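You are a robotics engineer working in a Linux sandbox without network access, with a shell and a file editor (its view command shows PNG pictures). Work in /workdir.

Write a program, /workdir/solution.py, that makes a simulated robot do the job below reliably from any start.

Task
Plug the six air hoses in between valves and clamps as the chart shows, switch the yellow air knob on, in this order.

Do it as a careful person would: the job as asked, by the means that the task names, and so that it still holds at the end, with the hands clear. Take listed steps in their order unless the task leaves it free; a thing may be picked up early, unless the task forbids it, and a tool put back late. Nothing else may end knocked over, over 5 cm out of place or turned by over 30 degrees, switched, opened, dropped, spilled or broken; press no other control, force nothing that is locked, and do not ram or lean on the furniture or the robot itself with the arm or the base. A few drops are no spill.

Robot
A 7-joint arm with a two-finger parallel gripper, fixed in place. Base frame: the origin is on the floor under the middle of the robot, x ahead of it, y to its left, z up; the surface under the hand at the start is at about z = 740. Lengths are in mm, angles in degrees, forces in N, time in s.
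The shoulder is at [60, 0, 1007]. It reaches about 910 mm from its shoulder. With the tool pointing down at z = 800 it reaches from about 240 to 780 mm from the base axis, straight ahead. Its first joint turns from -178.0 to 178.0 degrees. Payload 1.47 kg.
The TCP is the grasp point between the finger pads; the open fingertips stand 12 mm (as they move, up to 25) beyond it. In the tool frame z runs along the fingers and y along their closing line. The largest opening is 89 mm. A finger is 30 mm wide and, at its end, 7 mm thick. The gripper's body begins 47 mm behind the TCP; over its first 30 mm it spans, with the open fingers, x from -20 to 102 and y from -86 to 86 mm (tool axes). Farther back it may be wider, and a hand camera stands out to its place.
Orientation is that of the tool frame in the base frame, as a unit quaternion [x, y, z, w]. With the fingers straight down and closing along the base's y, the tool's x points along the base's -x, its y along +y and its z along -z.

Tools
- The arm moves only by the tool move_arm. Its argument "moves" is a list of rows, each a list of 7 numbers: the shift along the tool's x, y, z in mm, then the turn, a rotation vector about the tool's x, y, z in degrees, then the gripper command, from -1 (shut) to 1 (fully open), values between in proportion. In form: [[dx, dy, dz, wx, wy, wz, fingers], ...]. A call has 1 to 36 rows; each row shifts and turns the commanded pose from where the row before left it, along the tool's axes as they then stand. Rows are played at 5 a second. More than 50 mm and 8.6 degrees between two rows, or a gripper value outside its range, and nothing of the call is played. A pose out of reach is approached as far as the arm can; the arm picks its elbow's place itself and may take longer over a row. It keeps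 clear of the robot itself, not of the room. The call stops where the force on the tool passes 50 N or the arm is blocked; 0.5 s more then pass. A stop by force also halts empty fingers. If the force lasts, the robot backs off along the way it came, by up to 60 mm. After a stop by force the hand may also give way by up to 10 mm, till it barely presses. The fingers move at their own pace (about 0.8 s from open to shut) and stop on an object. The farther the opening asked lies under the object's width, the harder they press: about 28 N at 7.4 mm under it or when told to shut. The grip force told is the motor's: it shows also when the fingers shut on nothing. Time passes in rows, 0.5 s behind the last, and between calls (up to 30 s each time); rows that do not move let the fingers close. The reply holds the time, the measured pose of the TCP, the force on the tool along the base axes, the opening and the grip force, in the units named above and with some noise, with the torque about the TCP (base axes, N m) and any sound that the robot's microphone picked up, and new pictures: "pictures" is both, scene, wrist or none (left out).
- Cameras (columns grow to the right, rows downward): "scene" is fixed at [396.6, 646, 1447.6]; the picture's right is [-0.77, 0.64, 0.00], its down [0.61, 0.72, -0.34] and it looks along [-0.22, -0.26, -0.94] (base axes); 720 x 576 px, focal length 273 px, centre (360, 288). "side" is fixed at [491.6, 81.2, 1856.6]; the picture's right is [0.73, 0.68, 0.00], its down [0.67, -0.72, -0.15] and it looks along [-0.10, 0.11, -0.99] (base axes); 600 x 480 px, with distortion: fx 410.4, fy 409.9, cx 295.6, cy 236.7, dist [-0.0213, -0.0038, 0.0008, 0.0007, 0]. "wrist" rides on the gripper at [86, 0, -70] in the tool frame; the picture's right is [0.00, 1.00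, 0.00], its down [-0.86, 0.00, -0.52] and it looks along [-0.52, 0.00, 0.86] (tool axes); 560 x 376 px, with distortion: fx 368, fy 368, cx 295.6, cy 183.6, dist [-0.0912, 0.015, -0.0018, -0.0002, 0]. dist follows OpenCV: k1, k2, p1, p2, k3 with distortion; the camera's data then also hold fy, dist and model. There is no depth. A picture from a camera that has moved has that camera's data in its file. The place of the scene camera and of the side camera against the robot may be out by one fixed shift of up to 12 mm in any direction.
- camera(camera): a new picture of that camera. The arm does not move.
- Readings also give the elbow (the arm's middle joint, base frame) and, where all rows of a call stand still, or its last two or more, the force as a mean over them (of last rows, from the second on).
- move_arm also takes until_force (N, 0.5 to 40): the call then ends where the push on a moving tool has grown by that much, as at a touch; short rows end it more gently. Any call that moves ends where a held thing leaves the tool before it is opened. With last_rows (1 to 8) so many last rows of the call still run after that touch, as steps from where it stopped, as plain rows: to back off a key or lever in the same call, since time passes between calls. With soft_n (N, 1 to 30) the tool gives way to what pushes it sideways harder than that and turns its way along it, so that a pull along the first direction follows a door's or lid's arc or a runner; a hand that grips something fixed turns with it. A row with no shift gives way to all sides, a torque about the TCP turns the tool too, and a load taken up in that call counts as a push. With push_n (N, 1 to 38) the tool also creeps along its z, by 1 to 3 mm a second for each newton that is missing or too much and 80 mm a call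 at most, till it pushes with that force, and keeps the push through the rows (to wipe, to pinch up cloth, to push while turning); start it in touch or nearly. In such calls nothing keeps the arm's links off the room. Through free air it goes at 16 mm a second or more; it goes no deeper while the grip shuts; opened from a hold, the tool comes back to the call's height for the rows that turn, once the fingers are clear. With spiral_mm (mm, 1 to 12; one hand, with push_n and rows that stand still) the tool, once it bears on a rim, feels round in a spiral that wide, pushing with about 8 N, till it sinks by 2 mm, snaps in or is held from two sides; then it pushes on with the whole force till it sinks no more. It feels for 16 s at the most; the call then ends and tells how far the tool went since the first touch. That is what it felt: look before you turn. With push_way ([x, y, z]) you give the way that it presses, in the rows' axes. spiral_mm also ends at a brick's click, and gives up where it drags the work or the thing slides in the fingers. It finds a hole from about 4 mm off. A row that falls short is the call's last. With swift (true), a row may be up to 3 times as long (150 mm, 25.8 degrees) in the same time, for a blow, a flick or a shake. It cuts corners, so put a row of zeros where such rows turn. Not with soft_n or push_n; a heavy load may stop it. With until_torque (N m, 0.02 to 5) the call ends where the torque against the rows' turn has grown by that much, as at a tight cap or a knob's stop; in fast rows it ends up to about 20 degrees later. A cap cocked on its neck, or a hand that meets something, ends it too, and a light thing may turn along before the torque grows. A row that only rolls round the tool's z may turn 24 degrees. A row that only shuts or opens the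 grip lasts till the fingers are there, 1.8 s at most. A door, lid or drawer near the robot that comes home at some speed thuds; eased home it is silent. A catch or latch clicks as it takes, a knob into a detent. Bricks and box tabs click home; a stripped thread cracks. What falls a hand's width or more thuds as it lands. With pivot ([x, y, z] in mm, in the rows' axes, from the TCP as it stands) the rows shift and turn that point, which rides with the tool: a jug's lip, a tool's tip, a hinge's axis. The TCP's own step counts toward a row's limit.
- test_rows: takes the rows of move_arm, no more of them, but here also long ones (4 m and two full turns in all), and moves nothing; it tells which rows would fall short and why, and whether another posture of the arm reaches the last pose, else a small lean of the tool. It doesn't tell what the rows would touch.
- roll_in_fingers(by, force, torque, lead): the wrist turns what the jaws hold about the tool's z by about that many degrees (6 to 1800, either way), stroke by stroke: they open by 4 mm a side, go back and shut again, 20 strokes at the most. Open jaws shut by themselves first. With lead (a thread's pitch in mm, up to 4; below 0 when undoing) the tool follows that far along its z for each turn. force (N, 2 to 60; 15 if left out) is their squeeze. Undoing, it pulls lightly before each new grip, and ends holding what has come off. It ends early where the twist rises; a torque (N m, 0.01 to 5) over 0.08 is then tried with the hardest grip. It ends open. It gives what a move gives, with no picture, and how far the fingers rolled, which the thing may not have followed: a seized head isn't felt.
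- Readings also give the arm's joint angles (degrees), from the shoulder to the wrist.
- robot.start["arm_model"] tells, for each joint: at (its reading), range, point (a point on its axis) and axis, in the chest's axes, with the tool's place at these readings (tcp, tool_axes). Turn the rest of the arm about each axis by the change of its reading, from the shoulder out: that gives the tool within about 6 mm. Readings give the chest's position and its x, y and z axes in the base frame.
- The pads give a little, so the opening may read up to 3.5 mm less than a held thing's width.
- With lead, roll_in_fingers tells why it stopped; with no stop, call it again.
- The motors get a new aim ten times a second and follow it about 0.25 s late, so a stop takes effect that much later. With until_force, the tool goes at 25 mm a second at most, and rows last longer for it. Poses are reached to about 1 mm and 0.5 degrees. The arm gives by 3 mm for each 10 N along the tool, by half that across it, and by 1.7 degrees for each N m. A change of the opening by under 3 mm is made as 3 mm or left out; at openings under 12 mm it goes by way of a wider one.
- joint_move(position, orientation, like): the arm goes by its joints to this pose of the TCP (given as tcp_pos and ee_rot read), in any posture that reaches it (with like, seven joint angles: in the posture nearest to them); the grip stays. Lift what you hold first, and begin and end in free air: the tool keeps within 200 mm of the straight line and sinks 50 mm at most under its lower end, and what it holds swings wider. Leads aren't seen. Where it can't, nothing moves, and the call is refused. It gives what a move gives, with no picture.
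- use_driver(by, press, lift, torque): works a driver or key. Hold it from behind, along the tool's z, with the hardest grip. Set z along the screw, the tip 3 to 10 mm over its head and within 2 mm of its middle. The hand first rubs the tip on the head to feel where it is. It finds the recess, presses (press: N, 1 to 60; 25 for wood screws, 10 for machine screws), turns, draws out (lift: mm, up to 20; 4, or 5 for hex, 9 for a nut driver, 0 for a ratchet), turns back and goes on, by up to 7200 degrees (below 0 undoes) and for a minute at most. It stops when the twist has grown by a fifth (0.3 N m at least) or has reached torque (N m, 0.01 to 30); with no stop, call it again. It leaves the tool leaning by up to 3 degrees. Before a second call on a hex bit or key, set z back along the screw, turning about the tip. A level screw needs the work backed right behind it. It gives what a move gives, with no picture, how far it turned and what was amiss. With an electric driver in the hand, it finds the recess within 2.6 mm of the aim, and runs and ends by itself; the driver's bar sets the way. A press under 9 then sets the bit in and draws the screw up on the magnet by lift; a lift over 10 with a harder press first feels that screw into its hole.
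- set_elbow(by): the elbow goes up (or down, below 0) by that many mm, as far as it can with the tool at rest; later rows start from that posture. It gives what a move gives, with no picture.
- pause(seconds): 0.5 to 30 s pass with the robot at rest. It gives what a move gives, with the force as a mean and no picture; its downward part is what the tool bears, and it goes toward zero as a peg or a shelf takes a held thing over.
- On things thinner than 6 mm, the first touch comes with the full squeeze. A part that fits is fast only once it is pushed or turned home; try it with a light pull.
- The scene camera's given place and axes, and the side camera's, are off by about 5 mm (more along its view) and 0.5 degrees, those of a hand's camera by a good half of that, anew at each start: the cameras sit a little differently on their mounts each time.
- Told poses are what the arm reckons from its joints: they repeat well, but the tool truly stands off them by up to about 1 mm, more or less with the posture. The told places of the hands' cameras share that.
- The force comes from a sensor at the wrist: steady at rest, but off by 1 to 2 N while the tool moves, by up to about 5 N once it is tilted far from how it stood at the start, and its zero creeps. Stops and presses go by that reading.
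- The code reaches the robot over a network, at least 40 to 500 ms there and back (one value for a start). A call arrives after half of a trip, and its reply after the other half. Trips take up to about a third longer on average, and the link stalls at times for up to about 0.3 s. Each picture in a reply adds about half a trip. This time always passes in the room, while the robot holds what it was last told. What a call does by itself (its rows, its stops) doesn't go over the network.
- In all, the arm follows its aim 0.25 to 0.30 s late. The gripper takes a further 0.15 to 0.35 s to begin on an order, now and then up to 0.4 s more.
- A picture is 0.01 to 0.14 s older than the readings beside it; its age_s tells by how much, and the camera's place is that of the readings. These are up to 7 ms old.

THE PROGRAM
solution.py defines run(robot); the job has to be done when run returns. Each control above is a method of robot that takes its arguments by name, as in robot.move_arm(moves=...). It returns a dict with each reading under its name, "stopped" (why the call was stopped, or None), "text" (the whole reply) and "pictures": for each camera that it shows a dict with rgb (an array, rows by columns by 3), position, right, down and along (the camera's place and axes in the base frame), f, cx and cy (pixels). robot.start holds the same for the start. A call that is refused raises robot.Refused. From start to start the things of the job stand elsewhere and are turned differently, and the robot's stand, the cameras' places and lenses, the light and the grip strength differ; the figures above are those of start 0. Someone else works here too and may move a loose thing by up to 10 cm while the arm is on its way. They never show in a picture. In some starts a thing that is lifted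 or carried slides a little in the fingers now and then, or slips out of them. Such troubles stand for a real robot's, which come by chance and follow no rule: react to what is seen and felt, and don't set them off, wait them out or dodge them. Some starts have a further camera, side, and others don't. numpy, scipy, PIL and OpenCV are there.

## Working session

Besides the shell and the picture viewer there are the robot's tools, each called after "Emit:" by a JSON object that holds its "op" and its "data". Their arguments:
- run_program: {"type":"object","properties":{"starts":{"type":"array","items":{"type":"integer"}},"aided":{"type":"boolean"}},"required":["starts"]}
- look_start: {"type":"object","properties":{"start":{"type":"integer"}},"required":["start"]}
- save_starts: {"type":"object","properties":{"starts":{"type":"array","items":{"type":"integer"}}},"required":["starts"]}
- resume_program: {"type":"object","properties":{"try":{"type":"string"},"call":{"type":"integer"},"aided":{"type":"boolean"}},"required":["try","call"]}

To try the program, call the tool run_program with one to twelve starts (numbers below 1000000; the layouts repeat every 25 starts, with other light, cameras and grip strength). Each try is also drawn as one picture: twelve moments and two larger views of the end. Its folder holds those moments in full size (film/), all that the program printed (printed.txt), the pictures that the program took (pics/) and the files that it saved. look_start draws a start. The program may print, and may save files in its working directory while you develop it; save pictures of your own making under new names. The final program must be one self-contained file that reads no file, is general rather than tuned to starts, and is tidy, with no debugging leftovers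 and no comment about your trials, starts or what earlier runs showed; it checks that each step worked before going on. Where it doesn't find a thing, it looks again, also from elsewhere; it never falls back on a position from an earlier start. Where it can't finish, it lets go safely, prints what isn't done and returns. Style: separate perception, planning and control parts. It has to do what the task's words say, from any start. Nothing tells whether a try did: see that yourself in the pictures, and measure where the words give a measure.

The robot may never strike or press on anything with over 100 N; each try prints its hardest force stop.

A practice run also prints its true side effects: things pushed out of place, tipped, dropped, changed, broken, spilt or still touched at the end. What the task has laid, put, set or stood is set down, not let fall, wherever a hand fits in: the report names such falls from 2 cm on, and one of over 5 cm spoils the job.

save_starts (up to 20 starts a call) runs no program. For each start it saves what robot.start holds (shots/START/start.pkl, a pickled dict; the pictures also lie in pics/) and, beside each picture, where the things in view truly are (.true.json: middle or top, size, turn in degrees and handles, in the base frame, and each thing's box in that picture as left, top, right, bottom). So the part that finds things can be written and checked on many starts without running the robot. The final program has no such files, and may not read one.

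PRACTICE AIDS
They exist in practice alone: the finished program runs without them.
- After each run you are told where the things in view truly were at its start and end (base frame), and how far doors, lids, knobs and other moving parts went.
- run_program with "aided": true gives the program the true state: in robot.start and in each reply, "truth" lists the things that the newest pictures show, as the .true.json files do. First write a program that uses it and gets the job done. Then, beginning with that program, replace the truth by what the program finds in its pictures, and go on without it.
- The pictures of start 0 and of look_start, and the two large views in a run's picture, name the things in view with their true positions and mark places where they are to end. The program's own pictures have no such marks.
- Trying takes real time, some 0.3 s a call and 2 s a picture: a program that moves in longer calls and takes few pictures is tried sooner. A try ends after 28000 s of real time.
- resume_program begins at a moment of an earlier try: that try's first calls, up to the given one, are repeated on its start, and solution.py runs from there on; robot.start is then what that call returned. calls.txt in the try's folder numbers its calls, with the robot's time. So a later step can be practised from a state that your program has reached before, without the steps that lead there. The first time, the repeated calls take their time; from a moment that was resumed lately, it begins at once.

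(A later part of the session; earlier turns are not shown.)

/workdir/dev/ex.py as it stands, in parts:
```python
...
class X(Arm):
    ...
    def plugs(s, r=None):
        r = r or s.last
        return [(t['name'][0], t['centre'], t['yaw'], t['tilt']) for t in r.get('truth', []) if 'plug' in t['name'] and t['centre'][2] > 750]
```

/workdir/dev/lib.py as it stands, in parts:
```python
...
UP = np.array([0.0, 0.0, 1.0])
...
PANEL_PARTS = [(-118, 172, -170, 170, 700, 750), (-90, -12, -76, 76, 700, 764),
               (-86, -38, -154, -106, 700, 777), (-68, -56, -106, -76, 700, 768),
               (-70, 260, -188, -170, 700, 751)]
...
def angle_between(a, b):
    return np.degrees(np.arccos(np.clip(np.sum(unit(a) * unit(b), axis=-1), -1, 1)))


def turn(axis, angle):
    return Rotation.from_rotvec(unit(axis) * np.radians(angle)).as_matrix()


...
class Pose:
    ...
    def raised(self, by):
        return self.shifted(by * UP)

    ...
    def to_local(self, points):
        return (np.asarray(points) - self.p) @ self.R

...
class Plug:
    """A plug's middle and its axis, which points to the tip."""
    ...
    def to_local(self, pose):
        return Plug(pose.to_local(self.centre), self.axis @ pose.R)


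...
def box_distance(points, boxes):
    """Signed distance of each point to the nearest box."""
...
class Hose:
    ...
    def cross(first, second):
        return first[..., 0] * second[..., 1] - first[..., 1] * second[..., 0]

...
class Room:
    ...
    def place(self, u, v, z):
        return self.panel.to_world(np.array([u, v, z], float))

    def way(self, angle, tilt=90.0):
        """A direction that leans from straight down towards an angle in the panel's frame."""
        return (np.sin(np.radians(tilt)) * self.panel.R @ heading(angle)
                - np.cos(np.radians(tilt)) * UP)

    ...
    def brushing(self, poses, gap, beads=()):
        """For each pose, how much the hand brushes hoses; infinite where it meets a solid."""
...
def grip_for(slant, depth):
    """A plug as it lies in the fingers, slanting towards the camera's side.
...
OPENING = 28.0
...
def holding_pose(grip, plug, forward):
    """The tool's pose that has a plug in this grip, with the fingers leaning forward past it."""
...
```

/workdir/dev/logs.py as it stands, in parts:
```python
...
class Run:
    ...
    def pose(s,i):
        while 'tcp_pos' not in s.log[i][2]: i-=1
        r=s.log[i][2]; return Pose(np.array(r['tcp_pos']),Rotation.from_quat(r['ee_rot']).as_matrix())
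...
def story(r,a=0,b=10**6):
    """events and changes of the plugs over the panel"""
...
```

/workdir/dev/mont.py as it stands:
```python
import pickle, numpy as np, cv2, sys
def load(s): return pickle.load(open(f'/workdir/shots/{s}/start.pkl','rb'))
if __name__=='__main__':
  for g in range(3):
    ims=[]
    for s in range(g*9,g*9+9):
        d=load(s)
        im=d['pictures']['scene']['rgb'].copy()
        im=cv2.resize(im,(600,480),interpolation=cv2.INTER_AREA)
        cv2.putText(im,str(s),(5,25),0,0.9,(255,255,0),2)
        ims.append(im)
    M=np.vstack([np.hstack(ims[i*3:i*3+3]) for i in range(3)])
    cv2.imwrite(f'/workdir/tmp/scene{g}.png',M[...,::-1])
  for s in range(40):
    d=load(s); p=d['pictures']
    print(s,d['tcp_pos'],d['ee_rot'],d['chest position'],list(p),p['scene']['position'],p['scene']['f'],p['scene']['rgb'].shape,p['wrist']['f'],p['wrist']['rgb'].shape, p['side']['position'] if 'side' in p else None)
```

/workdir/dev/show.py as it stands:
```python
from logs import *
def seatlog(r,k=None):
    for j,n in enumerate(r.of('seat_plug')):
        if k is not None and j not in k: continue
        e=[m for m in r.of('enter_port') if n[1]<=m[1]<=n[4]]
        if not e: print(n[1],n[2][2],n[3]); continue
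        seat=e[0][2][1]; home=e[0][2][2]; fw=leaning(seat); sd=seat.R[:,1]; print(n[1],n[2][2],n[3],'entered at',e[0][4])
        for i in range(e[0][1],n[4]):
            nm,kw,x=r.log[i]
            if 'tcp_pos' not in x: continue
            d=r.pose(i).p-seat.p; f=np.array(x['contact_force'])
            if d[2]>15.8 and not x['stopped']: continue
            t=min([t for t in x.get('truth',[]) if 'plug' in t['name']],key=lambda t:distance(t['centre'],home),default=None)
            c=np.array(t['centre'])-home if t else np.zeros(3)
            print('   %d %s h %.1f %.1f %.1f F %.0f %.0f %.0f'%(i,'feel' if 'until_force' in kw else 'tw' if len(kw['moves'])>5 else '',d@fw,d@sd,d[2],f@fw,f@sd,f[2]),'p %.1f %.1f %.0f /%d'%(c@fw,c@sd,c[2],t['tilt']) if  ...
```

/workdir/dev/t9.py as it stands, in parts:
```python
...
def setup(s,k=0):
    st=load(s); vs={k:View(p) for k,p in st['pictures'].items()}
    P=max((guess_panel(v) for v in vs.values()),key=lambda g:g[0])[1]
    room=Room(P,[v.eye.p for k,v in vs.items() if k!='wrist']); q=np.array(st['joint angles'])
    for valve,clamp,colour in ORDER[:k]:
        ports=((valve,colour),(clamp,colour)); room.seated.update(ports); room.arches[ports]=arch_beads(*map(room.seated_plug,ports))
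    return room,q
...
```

```bash
cd /workdir/dev; python3 - <<'EOF'
from show import *
r=Run('025_start0'); story(r); seatlog(r)
for n in r.notes:
    if n[0]=='find_hoses': print(n[1],'hoses',[(r.P.to_local(h.plugs[0].centre)[:2].round().tolist(),r.P.to_local(h.plugs[1].centre)[:2].round().tolist(),h.side,bool(h.untwisted),[(round(a),round(b,1)) for a,b in h.crossed]) for h in n[3][0]],len(n[3][1]))
    if n[0]=='plan_fetch': print(n[1],'fetch',len(n[2][1]),n[3] and (r.P.to_local(n[3][0].pose.p),n[3][0].width,n[3][0].hose.side,r.P.to_local(n[3][1].p)))
    if n[0]=='plan_pick': print(n[1],'pick',[(round(c),h.side) for c,h in n[2][1]],n[3] and r.P.to_local(n[3].pose.p))
EOF
```

```text
0 b(41,81,774)9 b(32,-1,848)8 | 1 seat_plug Bblue | 2 b(40,79,774)5 b(31,-1,822)7 | 3 b(34,1,815)7 | 4 b(35,1,810)5 | 5 b(36,2,815)4 | 6 b(36,2,809)6 | 9 b(38,78,774)9 b(34,1,808)2 | 10 b(34,76,773)19 b(32,-1,804)2 | 13 b(36,75,773)13 b(34,-1,798)1 snap | 17 unplug | 21 grasp | 28 b(33,0,800)0 | 29 b(33,0,807)1 | 30 b(33,0,810)1 pop | 31 b(-37,103,1075)12 b(-24,31,1206)1 | 33 b(-43,126,1032)19 b(34,135,1217)34 | 34 b(-39,200,958)14 | 36 set_down | 40 plug_in_first | 44 grasp | 52 set_down | 58 grasp | 66 set_down | 78 grasp | 86 set_down | 94 grasp | 102 set_down | 114 grasp | 122 set_down | 126 recover !!no blue hose came to lie so that it can  | 127 plug_in_first | 129 grasp | 137 set_down | 156 grasp | 165 set_down | 183 grasp | 193 b(2,190,864)12 b(40,90,1104)52 | 194 b(61,57,1029)15 b(64,-7,1159)2 | 195 b(64,73,893)11 b(64,-6,1037)2 | 196 b(64,67,904)12 | 197 b(58,73,773)15 b(30,0,849)6 | 198 seat_plug Bblue | 199 b(58,71,774)12 b(33,0,822)6 | 200 b(34,1,814)6 | 201 b(56,71,773)16 b(35,-1,810)4 | 202 b(37,1,814)4 | 203 b(38,1,811)4 | 204 b(31,-1,814)4 | 205 b(32,0,812)4 | 206 b(33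,0,814)4 | 207 b(35,0,809)4 | 211 b(52,69,772)23 b(34,-1,804)1 | 213 b(54,69,773)19 | 214 b(35,0,802)2 | 216 b(52,69,772)24 b(33,0,798)0 snap | 220 plug_in_second | 228 recover !!the loose plug stands where it cannot be | 229 unplug | 237 grasp | 244 b(34,-1,805)1 | 245 b(34,-1,807)1 | 246 b(34,1,813)1 pop | 247 b(-99,117,1078)12 b(-86,45,1207)1 | 251 set_down | 255 plug_in_first | 261 grasp | 267 recover !!the fingers shut to 0 mm instead of 6 mm | 269 check_plugs | 
1 ('B', 'blue') None entered at 11
   4 feel h 3.0 0.2 12.4 F 1 -1 1 p 2.4 -0.3 12 /5 
   6 feel h 4.0 0.2 11.4 F 1 -0 1 p 3.4 -0.0 11 /6 
   7  h 3.9 0.0 11.4 F -0 0 3 p 3.4 -0.0 11 /6 
   8  h 2.9 0.5 11.1 F 2 -0 5 p 2.4 -0.3 10 /4 
   9  h 1.5 0.5 10.3 F 3 -1 6 p 1.2 0.4 10 /2 
   10 tw h -1.0 -0.2 6.7 F 2 -1 4 p -0.7 -0.2 6 /2 
   11  h -0.8 -0.2 5.9 F -1 3 11 p 0.2 0.0 5 /2 
   12  h -0.9 0.2 5.2 F -1 2 14 p 0.2 0.0 5 /2 
   13 tw h 0.9 -0.3 0.8 F 3 -1 7 p 0.5 -0.9 -0 /1 snap
   14  h 0.8 -0.2 0.9 F 2 -2 2 p 0.5 -0.9 -0 /1 
198 ('B', 'blue') None entered at 212
   201 feel h 1.8 -0.4 12.6 F 1 -0 1 p 2.1 -1.1 12 /4 
   203 feel h 4.5 -0.1 14.4 F 0 -1 1 p 5.2 -0.4 13 /4 
   205 feel h -1.0 0.5 14.6 F 1 -1 2 p -1.2 0.5 14 /4 
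   207 feel h 1.7 -0.4 12.3 F 1 -1 2 p 1.6 -0.2 11 /4 
   208  h 1.6 -0.5 12.2 F 0 -0 3 p 2.1 -1.1 11 /4 
   209  h 1.6 -0.5 11.2 F 1 -1 5 p 1.6 -0.2 10 /3 
   210  h 1.5 0.2 10.5 F 3 -0 6 p 1.6 -0.2 10 /3 
   211 tw h -0.6 -0.2 7.2 F 1 -1 4 p 0.7 -0.8 6 /1 
   212  h -0.6 -0.6 6.5 F -0 1 10 p 0.7 -0.8 6 /1 
   213  h 0.4 -0.3 5.7 F -2 1 15 p 0.7 -0.8 5 /2 
   214 tw h 0.7 -0.2 4.8 F -0 1 13 p 1.6 -0.3 4 /2 
   215  h 0.6 -0.2 4.6 F -1 1 20 p 1.6 -0.3 4 /2 
   216 tw h -0.2 0.4 0.8 F 0 0 13 p 0.2 0.1 -0 /0 snap
   217  h -0.2 0.5 1.0 F 3 -3 4 p 0.2 0.1 -0 /0 
21 hoses [([-24.0, 220.0], [29.0, 222.0], 1, True, [(32, np.float64(1.2)), (42, np.float64(-1.3))]), ([130.0, 262.0], [103.0, 249.0], -1, True, [(34, np.float64(-1.2)), (43, np.float64(1.3))])] 5
21 fetch 20 (array([ 33. , -15.8, 823.5]), 14.4, 1, array([-58.1, 375.8, 767.8]))
42 hoses [([-32.0, 403.0], [-54.0, 409.0], 1, True, []), ([129.0, 261.0], [101.0, 249.0], -1, True, [])] 5
44 hoses [([-24.0, 220.0], [29.0, 221.0], 1, True, [(32, np.float64(0.9)), (42, np.float64(-1.1))]), ([132.0, 263.0], [102.0, 249.0], -1, True, [(34, np.float64(-0.9)), (44, np.float64(1.1))]), ([-34.0, 403.0], [-54.0, 408.0], 1, True, [])] 6
44 pick [(0, -1), (0, -1), (0, -1)] None
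44 fetch 765 (array([-81. , 375.9, 766. ]), 6.0, -1, array([-119.2,  462.8,  765.7]))
58 hoses [([130.0, 262.0], [102.0, 249.0], -1, True, [(35, np.float64(-1.8)), (44, np.float64(1.0))]), ([-24.0, 221.0], [26.0, 222.0], 1, True, [(32, np.float64(1.8)), (42, np.float64(-1.0))]), ([-85.0, 495.0], [-101.0, 502.0], 1, True, [])] 6
58 pick [(0, -1), (0, -1), (0, -1)] None
58 fetch 756 (array([-120.7,  465.3,  766. ]), 6.0, -1, array([-119.2,  462.8,  765.7]))
72 hoses [([100.0, 248.0], [131.0, 262.0], 1, True, []), ([-120.0, 506.0], [-97.0, 500.0], 1, False, [])] 5
74 hoses [([28.0, 221.0], [-24.0, 221.0], -1, True, [(18, np.float64(-1.3)), (28, np.float64(1.5))]), ([132.0, 263.0], [103.0, 249.0], -1, True, [(34, np.float64(-1.5)), (44, np.float64(1.3))])] 5
76 hoses [([-117.0, 504.0], [-97.0, 498.0], 1, False, []), ([130.0, 260.0], [101.0, 246.0], -1, True, [])] 5
78 hoses [([-26.0, 221.0], [27.0, 222.0], 1, True, [(32, np.float64(1.1)), (41, np.float64(-1.5))]), ([130.0, 261.0], [104.0, 242.0], -1, True, [(33, np.float64(-1.1)), (42, np.float64(1.5))]), ([-119.0, 506.0], [-95.0, 500.0], 1, False, [])] 6
78 pick [(59, 1), (0, -1), (0, -1), (59, 1), (59, 1), (0, -1)] None
78 fetch 665 (array([-140.8,  427.3,  766. ]), 6.0, -1, array([-139.4,  423.6,  765.7]))
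92 hoses [([-102.0, 497.0], [-82.0, 487.0], -1, True, []), ([131.0, 262.0], [101.0, 249.0], -1, True, [])] 5
94 hoses [([28.0, 221.0], [-25.0, 221.0], -1, True, [(18, np.float64(-1.2)), (28, np.float64(1.0))]), ([132.0, 262.0], [101.0, 248.0], -1, True, [(35, np.float64(-1.0)), (44, np.float64(1.2))]), ([-81.0, 487.0], [-103.0, 497.0], 1, True, [])] 6
94 pick [(0, -1), (59, 1), (0, -1), (59, 1), (59, 1), (0, -1)] None
94 fetch 759 (array([-122.5,  460.2,  766. ]), 6.0, -1, array([-119.2,  462.8,  765.7]))
108 hoses [([100.0, 248.0], [129.0, 262.0], 1, True, []), ([-106.0, 506.0], [-128.0, 509.0], -1, False, [])] 5
110 hoses [([132.0, 262.0], [100.0, 248.0], -1, True, [(35, np.float64(-1.3)), (44, np.float64(1.2))]), ([-25.0, 219.0], [28.0, 223.0], 1, True, [(32, np.float64(1.3)), (42, np.float64(-1.2))])] 4
112 hoses [([-127.0, 508.0], [-107.0, 504.0], 1, False, []), ([132.0, 261.0], [102.0, 247.0], -1, True, [])] 5
114 hoses [([-23.0, 221.0], [29.0, 222.0], 1, True, [(32, np.float64(1.5)), (41, np.float64(-1.3))]), ([130.0, 261.0], [104.0, 242.0], -1, True, [(33, np.float64(-1.5)), (42, np.float64(1.3))]), ([-104.0, 507.0], [-127.0, 509.0], -1, False, [])] 6
114 pick [(59, 1), (0, -1), (0, -1), (59, 1), (0, -1), (59, 1)] None
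114 fetch 650 (array([-149.8,  412.9,  766. ]), 6.0, -1, array([-148.1,  406.8,  765.7]))
129 hoses [([-25.0, 221.0], [30.0, 222.0], 1, True, [(32, np.float64(1.4)), (42, np.float64(-0.9))]), ([-93.0, 490.0], [-105.0, 508.0], -1, False, []), ([131.0, 262.0], [101.0, 247.0], -1, True, [(34, np.float64(-1.4)), (43, np.float64(0.9))])] 7
129 pick [(0, -1), (0, -1), (0, -1)] None
129 fetch 519 (array([-163.4,  381. ,  766. ]), 6.0, -1, array([-119. ,  564.9,  765.7]))
144 hoses [([130.0, 262.0], [101.0, 247.0], -1, True, [])] 6
146 hoses [([28.0, 222.0], [-24.0, 220.0], -1, True, [(18, np.float64(-1.6)), (28, np.float64(1.1))]), ([132.0, 262.0], [100.0, 247.0], -1, True, [(34, np.float64(-1.1)), (43, np.float64(1.6))])] 7
148 hoses [([-9.0, 479.0], [-31.0, 471.0], 1, False, []), ([131.0, 261.0], [103.0, 246.0], -1, True, [])] 6
150 hoses [([27.0, 222.0], [-23.0, 220.0], -1, True, [(19, np.float64(-1.3)), (28, np.float64(1.5))]), ([130.0, 261.0], [104.0, 242.0], -1, True, [(33, np.float64(-1.5)), (42, np.float64(1.3))])] 6
156 fetch 0 None
156 pick [(0, -1), (0, -1)] None
156 fetch 514 (array([-23.8, 228.5, 766. ]), 14.4, 1, array([ -7.8, 223.3, 766. ]))
171 hoses [([86.0, 247.0], [98.0, 275.0], 1, True, []), ([-74.0, 281.0], [-5.0, 228.0], -1, True, [])] 6
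173 hoses [([86.0, 248.0], [99.0, 276.0], 1, True, []), ([-8.0, 228.0], [-73.0, 284.0], 1, True, [])] 6
175 hoses [([-9.0, 479.0], [-31.0, 471.0], 1, False, [])] 6
177 hoses [([-8.0, 229.0], [-74.0, 282.0], 1, True, []), ([88.0, 247.0], [100.0, 274.0], 1, True, [])] 7
183 fetch 0 None
183 pick [(59, 1), (0, -1), (59, 1), (0, -1)] [ 77.  284.5 768.3]
231 hoses [([-80.0, 287.0], [-16.0, 238.0], -1, True, [])] 4
233 hoses [([-16.0, 236.0], [-76.0, 288.0], 1, True, [])] 5
235 hoses [([-11.0, 476.0], [-31.0, 471.0], 1, False, [])] 4
237 hoses [([-79.0, 288.0], [-15.0, 237.0], -1, True, [])] 4
237 fetch 20 (array([ 37.1, -15.3, 823.5]), 14.4, 1, array([-42. , 356. , 767.8]))
257 hoses [([-15.0, 237.0], [-79.0, 288.0], 1, True, [])] 3
259 hoses [([-16.0, 237.0], [-77.0, 287.0], 1, True, []), ([-10.0, 373.0], [-22.0, 387.0], -1, False, [])] 6
261 hoses [([-11.0, 477.0], [-29.0, 473.0], 1, False, []), ([-9.0, 373.0], [-21.0, 386.0], 1, False, []), ([-16.0, 237.0], [-76.0, 288.0], 1, True, [])] 6
261 pick [(0, -1), (0, -1), (0, -1)] None
261 fetch 195 (array([-172.2,  203. ,  766. ]), 6.0, -1, array([-179.8,  272.3,  765.7]))
```

View /workdir/runs/025_start0/film.png

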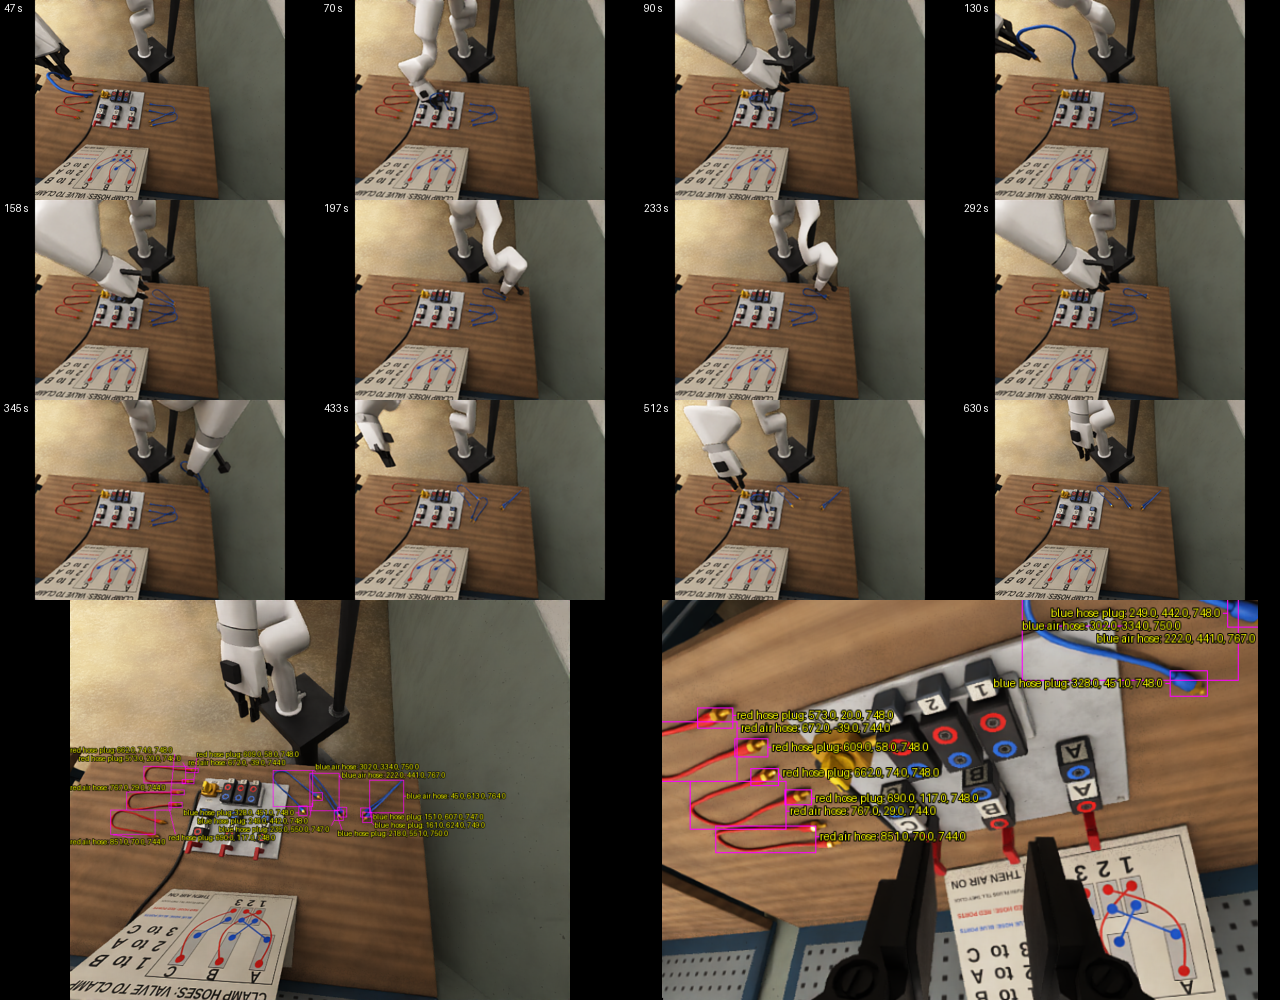

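```bash
cd /workdir/dev; cat > t15.py <<'EOF'
from t9 import *
room,q=setup(0,0)
G={s:grip_for(s,11) for s in (18,24,30,36,42)}
def count(u,v,slants):
    floor=750 if box_distance(np.array([u,v,745.]),PANEL_PARTS[:1])<0 else 740
    if box_distance(np.array([u,v,770.]),PANEL_PARTS)<7: return None
    out=[]
    for lean in (-UP,room.way(0,20),room.way(90,20),room.way(180,20),room.way(270,20)):
        plug=Plug(room.place(u,v,floor)-23*lean,lean); tilt=turn(np.cross(-UP,lean)+1e-9,angle_between(-UP,lean))
        poses=[holding_pose(G[s],plug,tilt@room.way(a)).raised(2) for s in slants for a in range(-105,106,15)]
        out.append(np.isfinite(room.brushing(poses,OPENING)).reshape(len(slants),-1).any(0).sum())
    return out
for slants in ((30,36,42),(18,24,30,36,42)):
    print(slants)
    for u in range(110,-171,-20):
        print('%4d'%u,' '.join('  ## ' if (c:=count(u,v,slants)) is None else '%2d/%-2d'%(c[0],min(c)) for v in range(190,-11,-15)))
print(list(range(190,-11,-15)))
EOF
time python3 t15.py
```

```text
(30, 36, 42)
 110 13/7  11/4   8/3   2/0    ##    ##    ##   1/0   4/1  10/3   4/1   0/0    ##    ## 
  90 15/7  13/4   8/3   1/0    ##    ##    ##   0/0   4/0  12/3   4/0   0/0    ##    ## 
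  70 15/7  13/5   9/3   1/0    ##    ##    ##   0/0   4/0  12/5   4/0   0/0    ##    ## 
  50 14/7  13/5   9/3   1/0    ##    ##    ##   0/0   4/0  12/3   4/0   0/0    ##    ## 
  30 13/6  12/5   9/3   1/0    ##    ##    ##   0/0   5/0  12/1   4/0   0/0    ##    ## 
  10 12/6  11/5  13/7   5/2   2/0   0/0   0/0   3/0   1/0   0/0   0/0   0/0   0/0   0/0 
 -10 12/6  11/4  15/9  13/7  13/3  12/2   9/1   1/0    ##    ##    ##    ##    ##    ## 
 -30 11/6  11/5  15/10 15/10 15/7  15/6  10/3   1/0    ##    ##    ##    ##    ##    ## 
 -50 12/6  12/5  15/10 15/10 15/7  15/7   9/3   1/0    ##    ##    ##    ##    ##    ## 
 -70 12/8  12/7  15/11 15/11 15/8  15/8   9/3   1/0    ##    ##    ##    ##    ##    ## 
 -90 13/9  13/9  15/12 15/12 15/9  15/8  12/5   4/0    ##    ##    ##    ##    ##    ## 
-110 13/9  13/9  15/13 15/13 15/10 15/10 14/9   9/1   3/0    ##    ##   0/0    ##    ## 
-130 14/11 14/11 14/11 14/11 14/11 14/10 14/10 12/7   6/3   2/0   3/0   1/0   3/0   2/0 
-150 14/11 14/11 14/11 14/11 14/11 14/11 14/11 14/11 14/11 15/7  15/7  15/7  15/7  15/7 
-170 15/12 15/12 15/12 15/12 15/12 15/12 15/12 15/12 15/12 15/12 15/12 15/11 15/11 15/11
(18, 24, 30, 36, 42)
 110 15/7  15/5   9/3   2/0    ##    ##    ##   1/0   4/2  13/4   4/1   0/0    ##    ## 
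  90 15/7  15/5   9/3   1/0    ##    ##    ##   0/0   4/1  13/5   4/0   0/0    ##    ## 
  70 15/8  15/5   9/3   1/0    ##    ##    ##   0/0   4/1  13/5   4/0   0/0    ##    ## 
  50 15/8  15/6   9/3   1/0    ##    ##    ##   0/0   4/1  13/5   4/0   0/0    ##    ## 
  30 15/10 15/7  10/3   1/0    ##    ##    ##   0/0   5/1  13/1   4/0   0/0    ##    ## 
  10 15/9  15/8  13/7   5/2   2/0   0/0   0/0   3/0   1/0   0/0   0/0   0/0   0/0   0/0 
 -10 15/10 15/9  15/10 13/7  13/4  12/2   9/2   1/0    ##    ##    ##    ##    ##    ## 
 -30 15/9  15/9  15/10 15/11 15/7  15/7  10/3   1/0    ##    ##    ##    ##    ##    ## 
 -50 15/9  15/9  15/11 15/11 15/7  15/7   9/3   1/0    ##    ##    ##    ##    ##    ## 
 -70 15/9  15/9  15/12 15/11 15/8  15/8  10/3   1/0    ##    ##    ##    ##    ##    ## 
 -90 15/9  15/9  15/12 15/12 15/10 15/10 12/5   4/0    ##    ##    ##    ##    ##    ## 
-110 15/10 15/10 15/13 15/13 15/11 15/11 15/9   9/1   3/0    ##    ##   0/0    ##    ## 
-130 15/13 15/13 15/13 15/13 15/12 15/11 15/10 13/7   6/3   2/0   3/0   1/0   3/0   2/0 
-150 15/14 15/14 15/14 15/14 15/14 15/14 15/12 15/12 15/11 15/7  15/7  15/7  15/7  15/7 
-170 15/14 15/14 15/14 15/14 15/14 15/14 15/14 15/14 15/13 15/14 15/12 15/11 15/13 15/12
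[190, 175, 160, 145, 130, 115, 100, 85, 70, 55, 40, 25, 10, -5]
real	1m36.115s
user	1m34.237s
sys	0m0.176s
```

```bash
cd /workdir; ls; ls dev dev/src 2>/dev/null; ls src 2>/dev/null; wc -l dev/src/*.py src/*.py 2>/dev/null; cat dev/mk.sh; cat dev/ed.py
```

```text
__pycache__
dev
pics
runs
shots
solution.py
src
start0
tmp
dev:
base.py
boxes.py
calib.py
coarse.pkl
coarse.py
ctx.py
e1.py
e2.py
e3.py
e4.py
ed.py
ex.py
fake.py
feas.py
grid.py
grip.py
kin.py
kinl.py
lib.py
logs.py
m.py
mk.sh
mont.py
mont2.py
off0.pkl
p1.py
p2.py
p3.py
prof.py
rect.py
resume.py
show.py
stats.py
survey.py
t1.py
t10.py
t11.py
t12.py
t13.py
t14.py
t15.py
t2.py
t3.py
t4.py
t5.py
t6.py
t7.py
t8.py
t9.py
tap.py
tri.py
x1.py
x2.py
x3.py
x4.py
x5.py
x6.py
x7.py
x8.py
x9.py
a_geometry.py
b_views.py
c_things.py
d_postures.py
e_plans.py
f_control.py
g_job.py
   289 src/a_geometry.py
   193 src/b_views.py
   343 src/c_things.py
   299 src/d_postures.py
   442 src/e_plans.py
   229 src/f_control.py
   403 src/g_job.py
  2198 total
#!/bin/bash
# mk.sh extra...  -> solution.py from the parts in src plus extras from dev
cd /workdir/dev; cat ../src/[a-g]_*.py > lib.py; cat lib.py "$@" > /workdir/solution.py; python3 -m py_compile /workdir/solution.py
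def edit(p, *pairs):
    p='/workdir/src/'+p if '/' not in p else p
    s=open(p).read()
    for a,b in pairs:
        if isinstance(a,tuple):
            i=s.index(a[0]); j=s.index(a[1],i) if a[1] else len(s); s=s[:i]+b+s[j:]
        else:
            assert s.count(a)==1,(p,a,s.count(a)); s=s.replace(a,b)
    open(p,'w').write(s)
```

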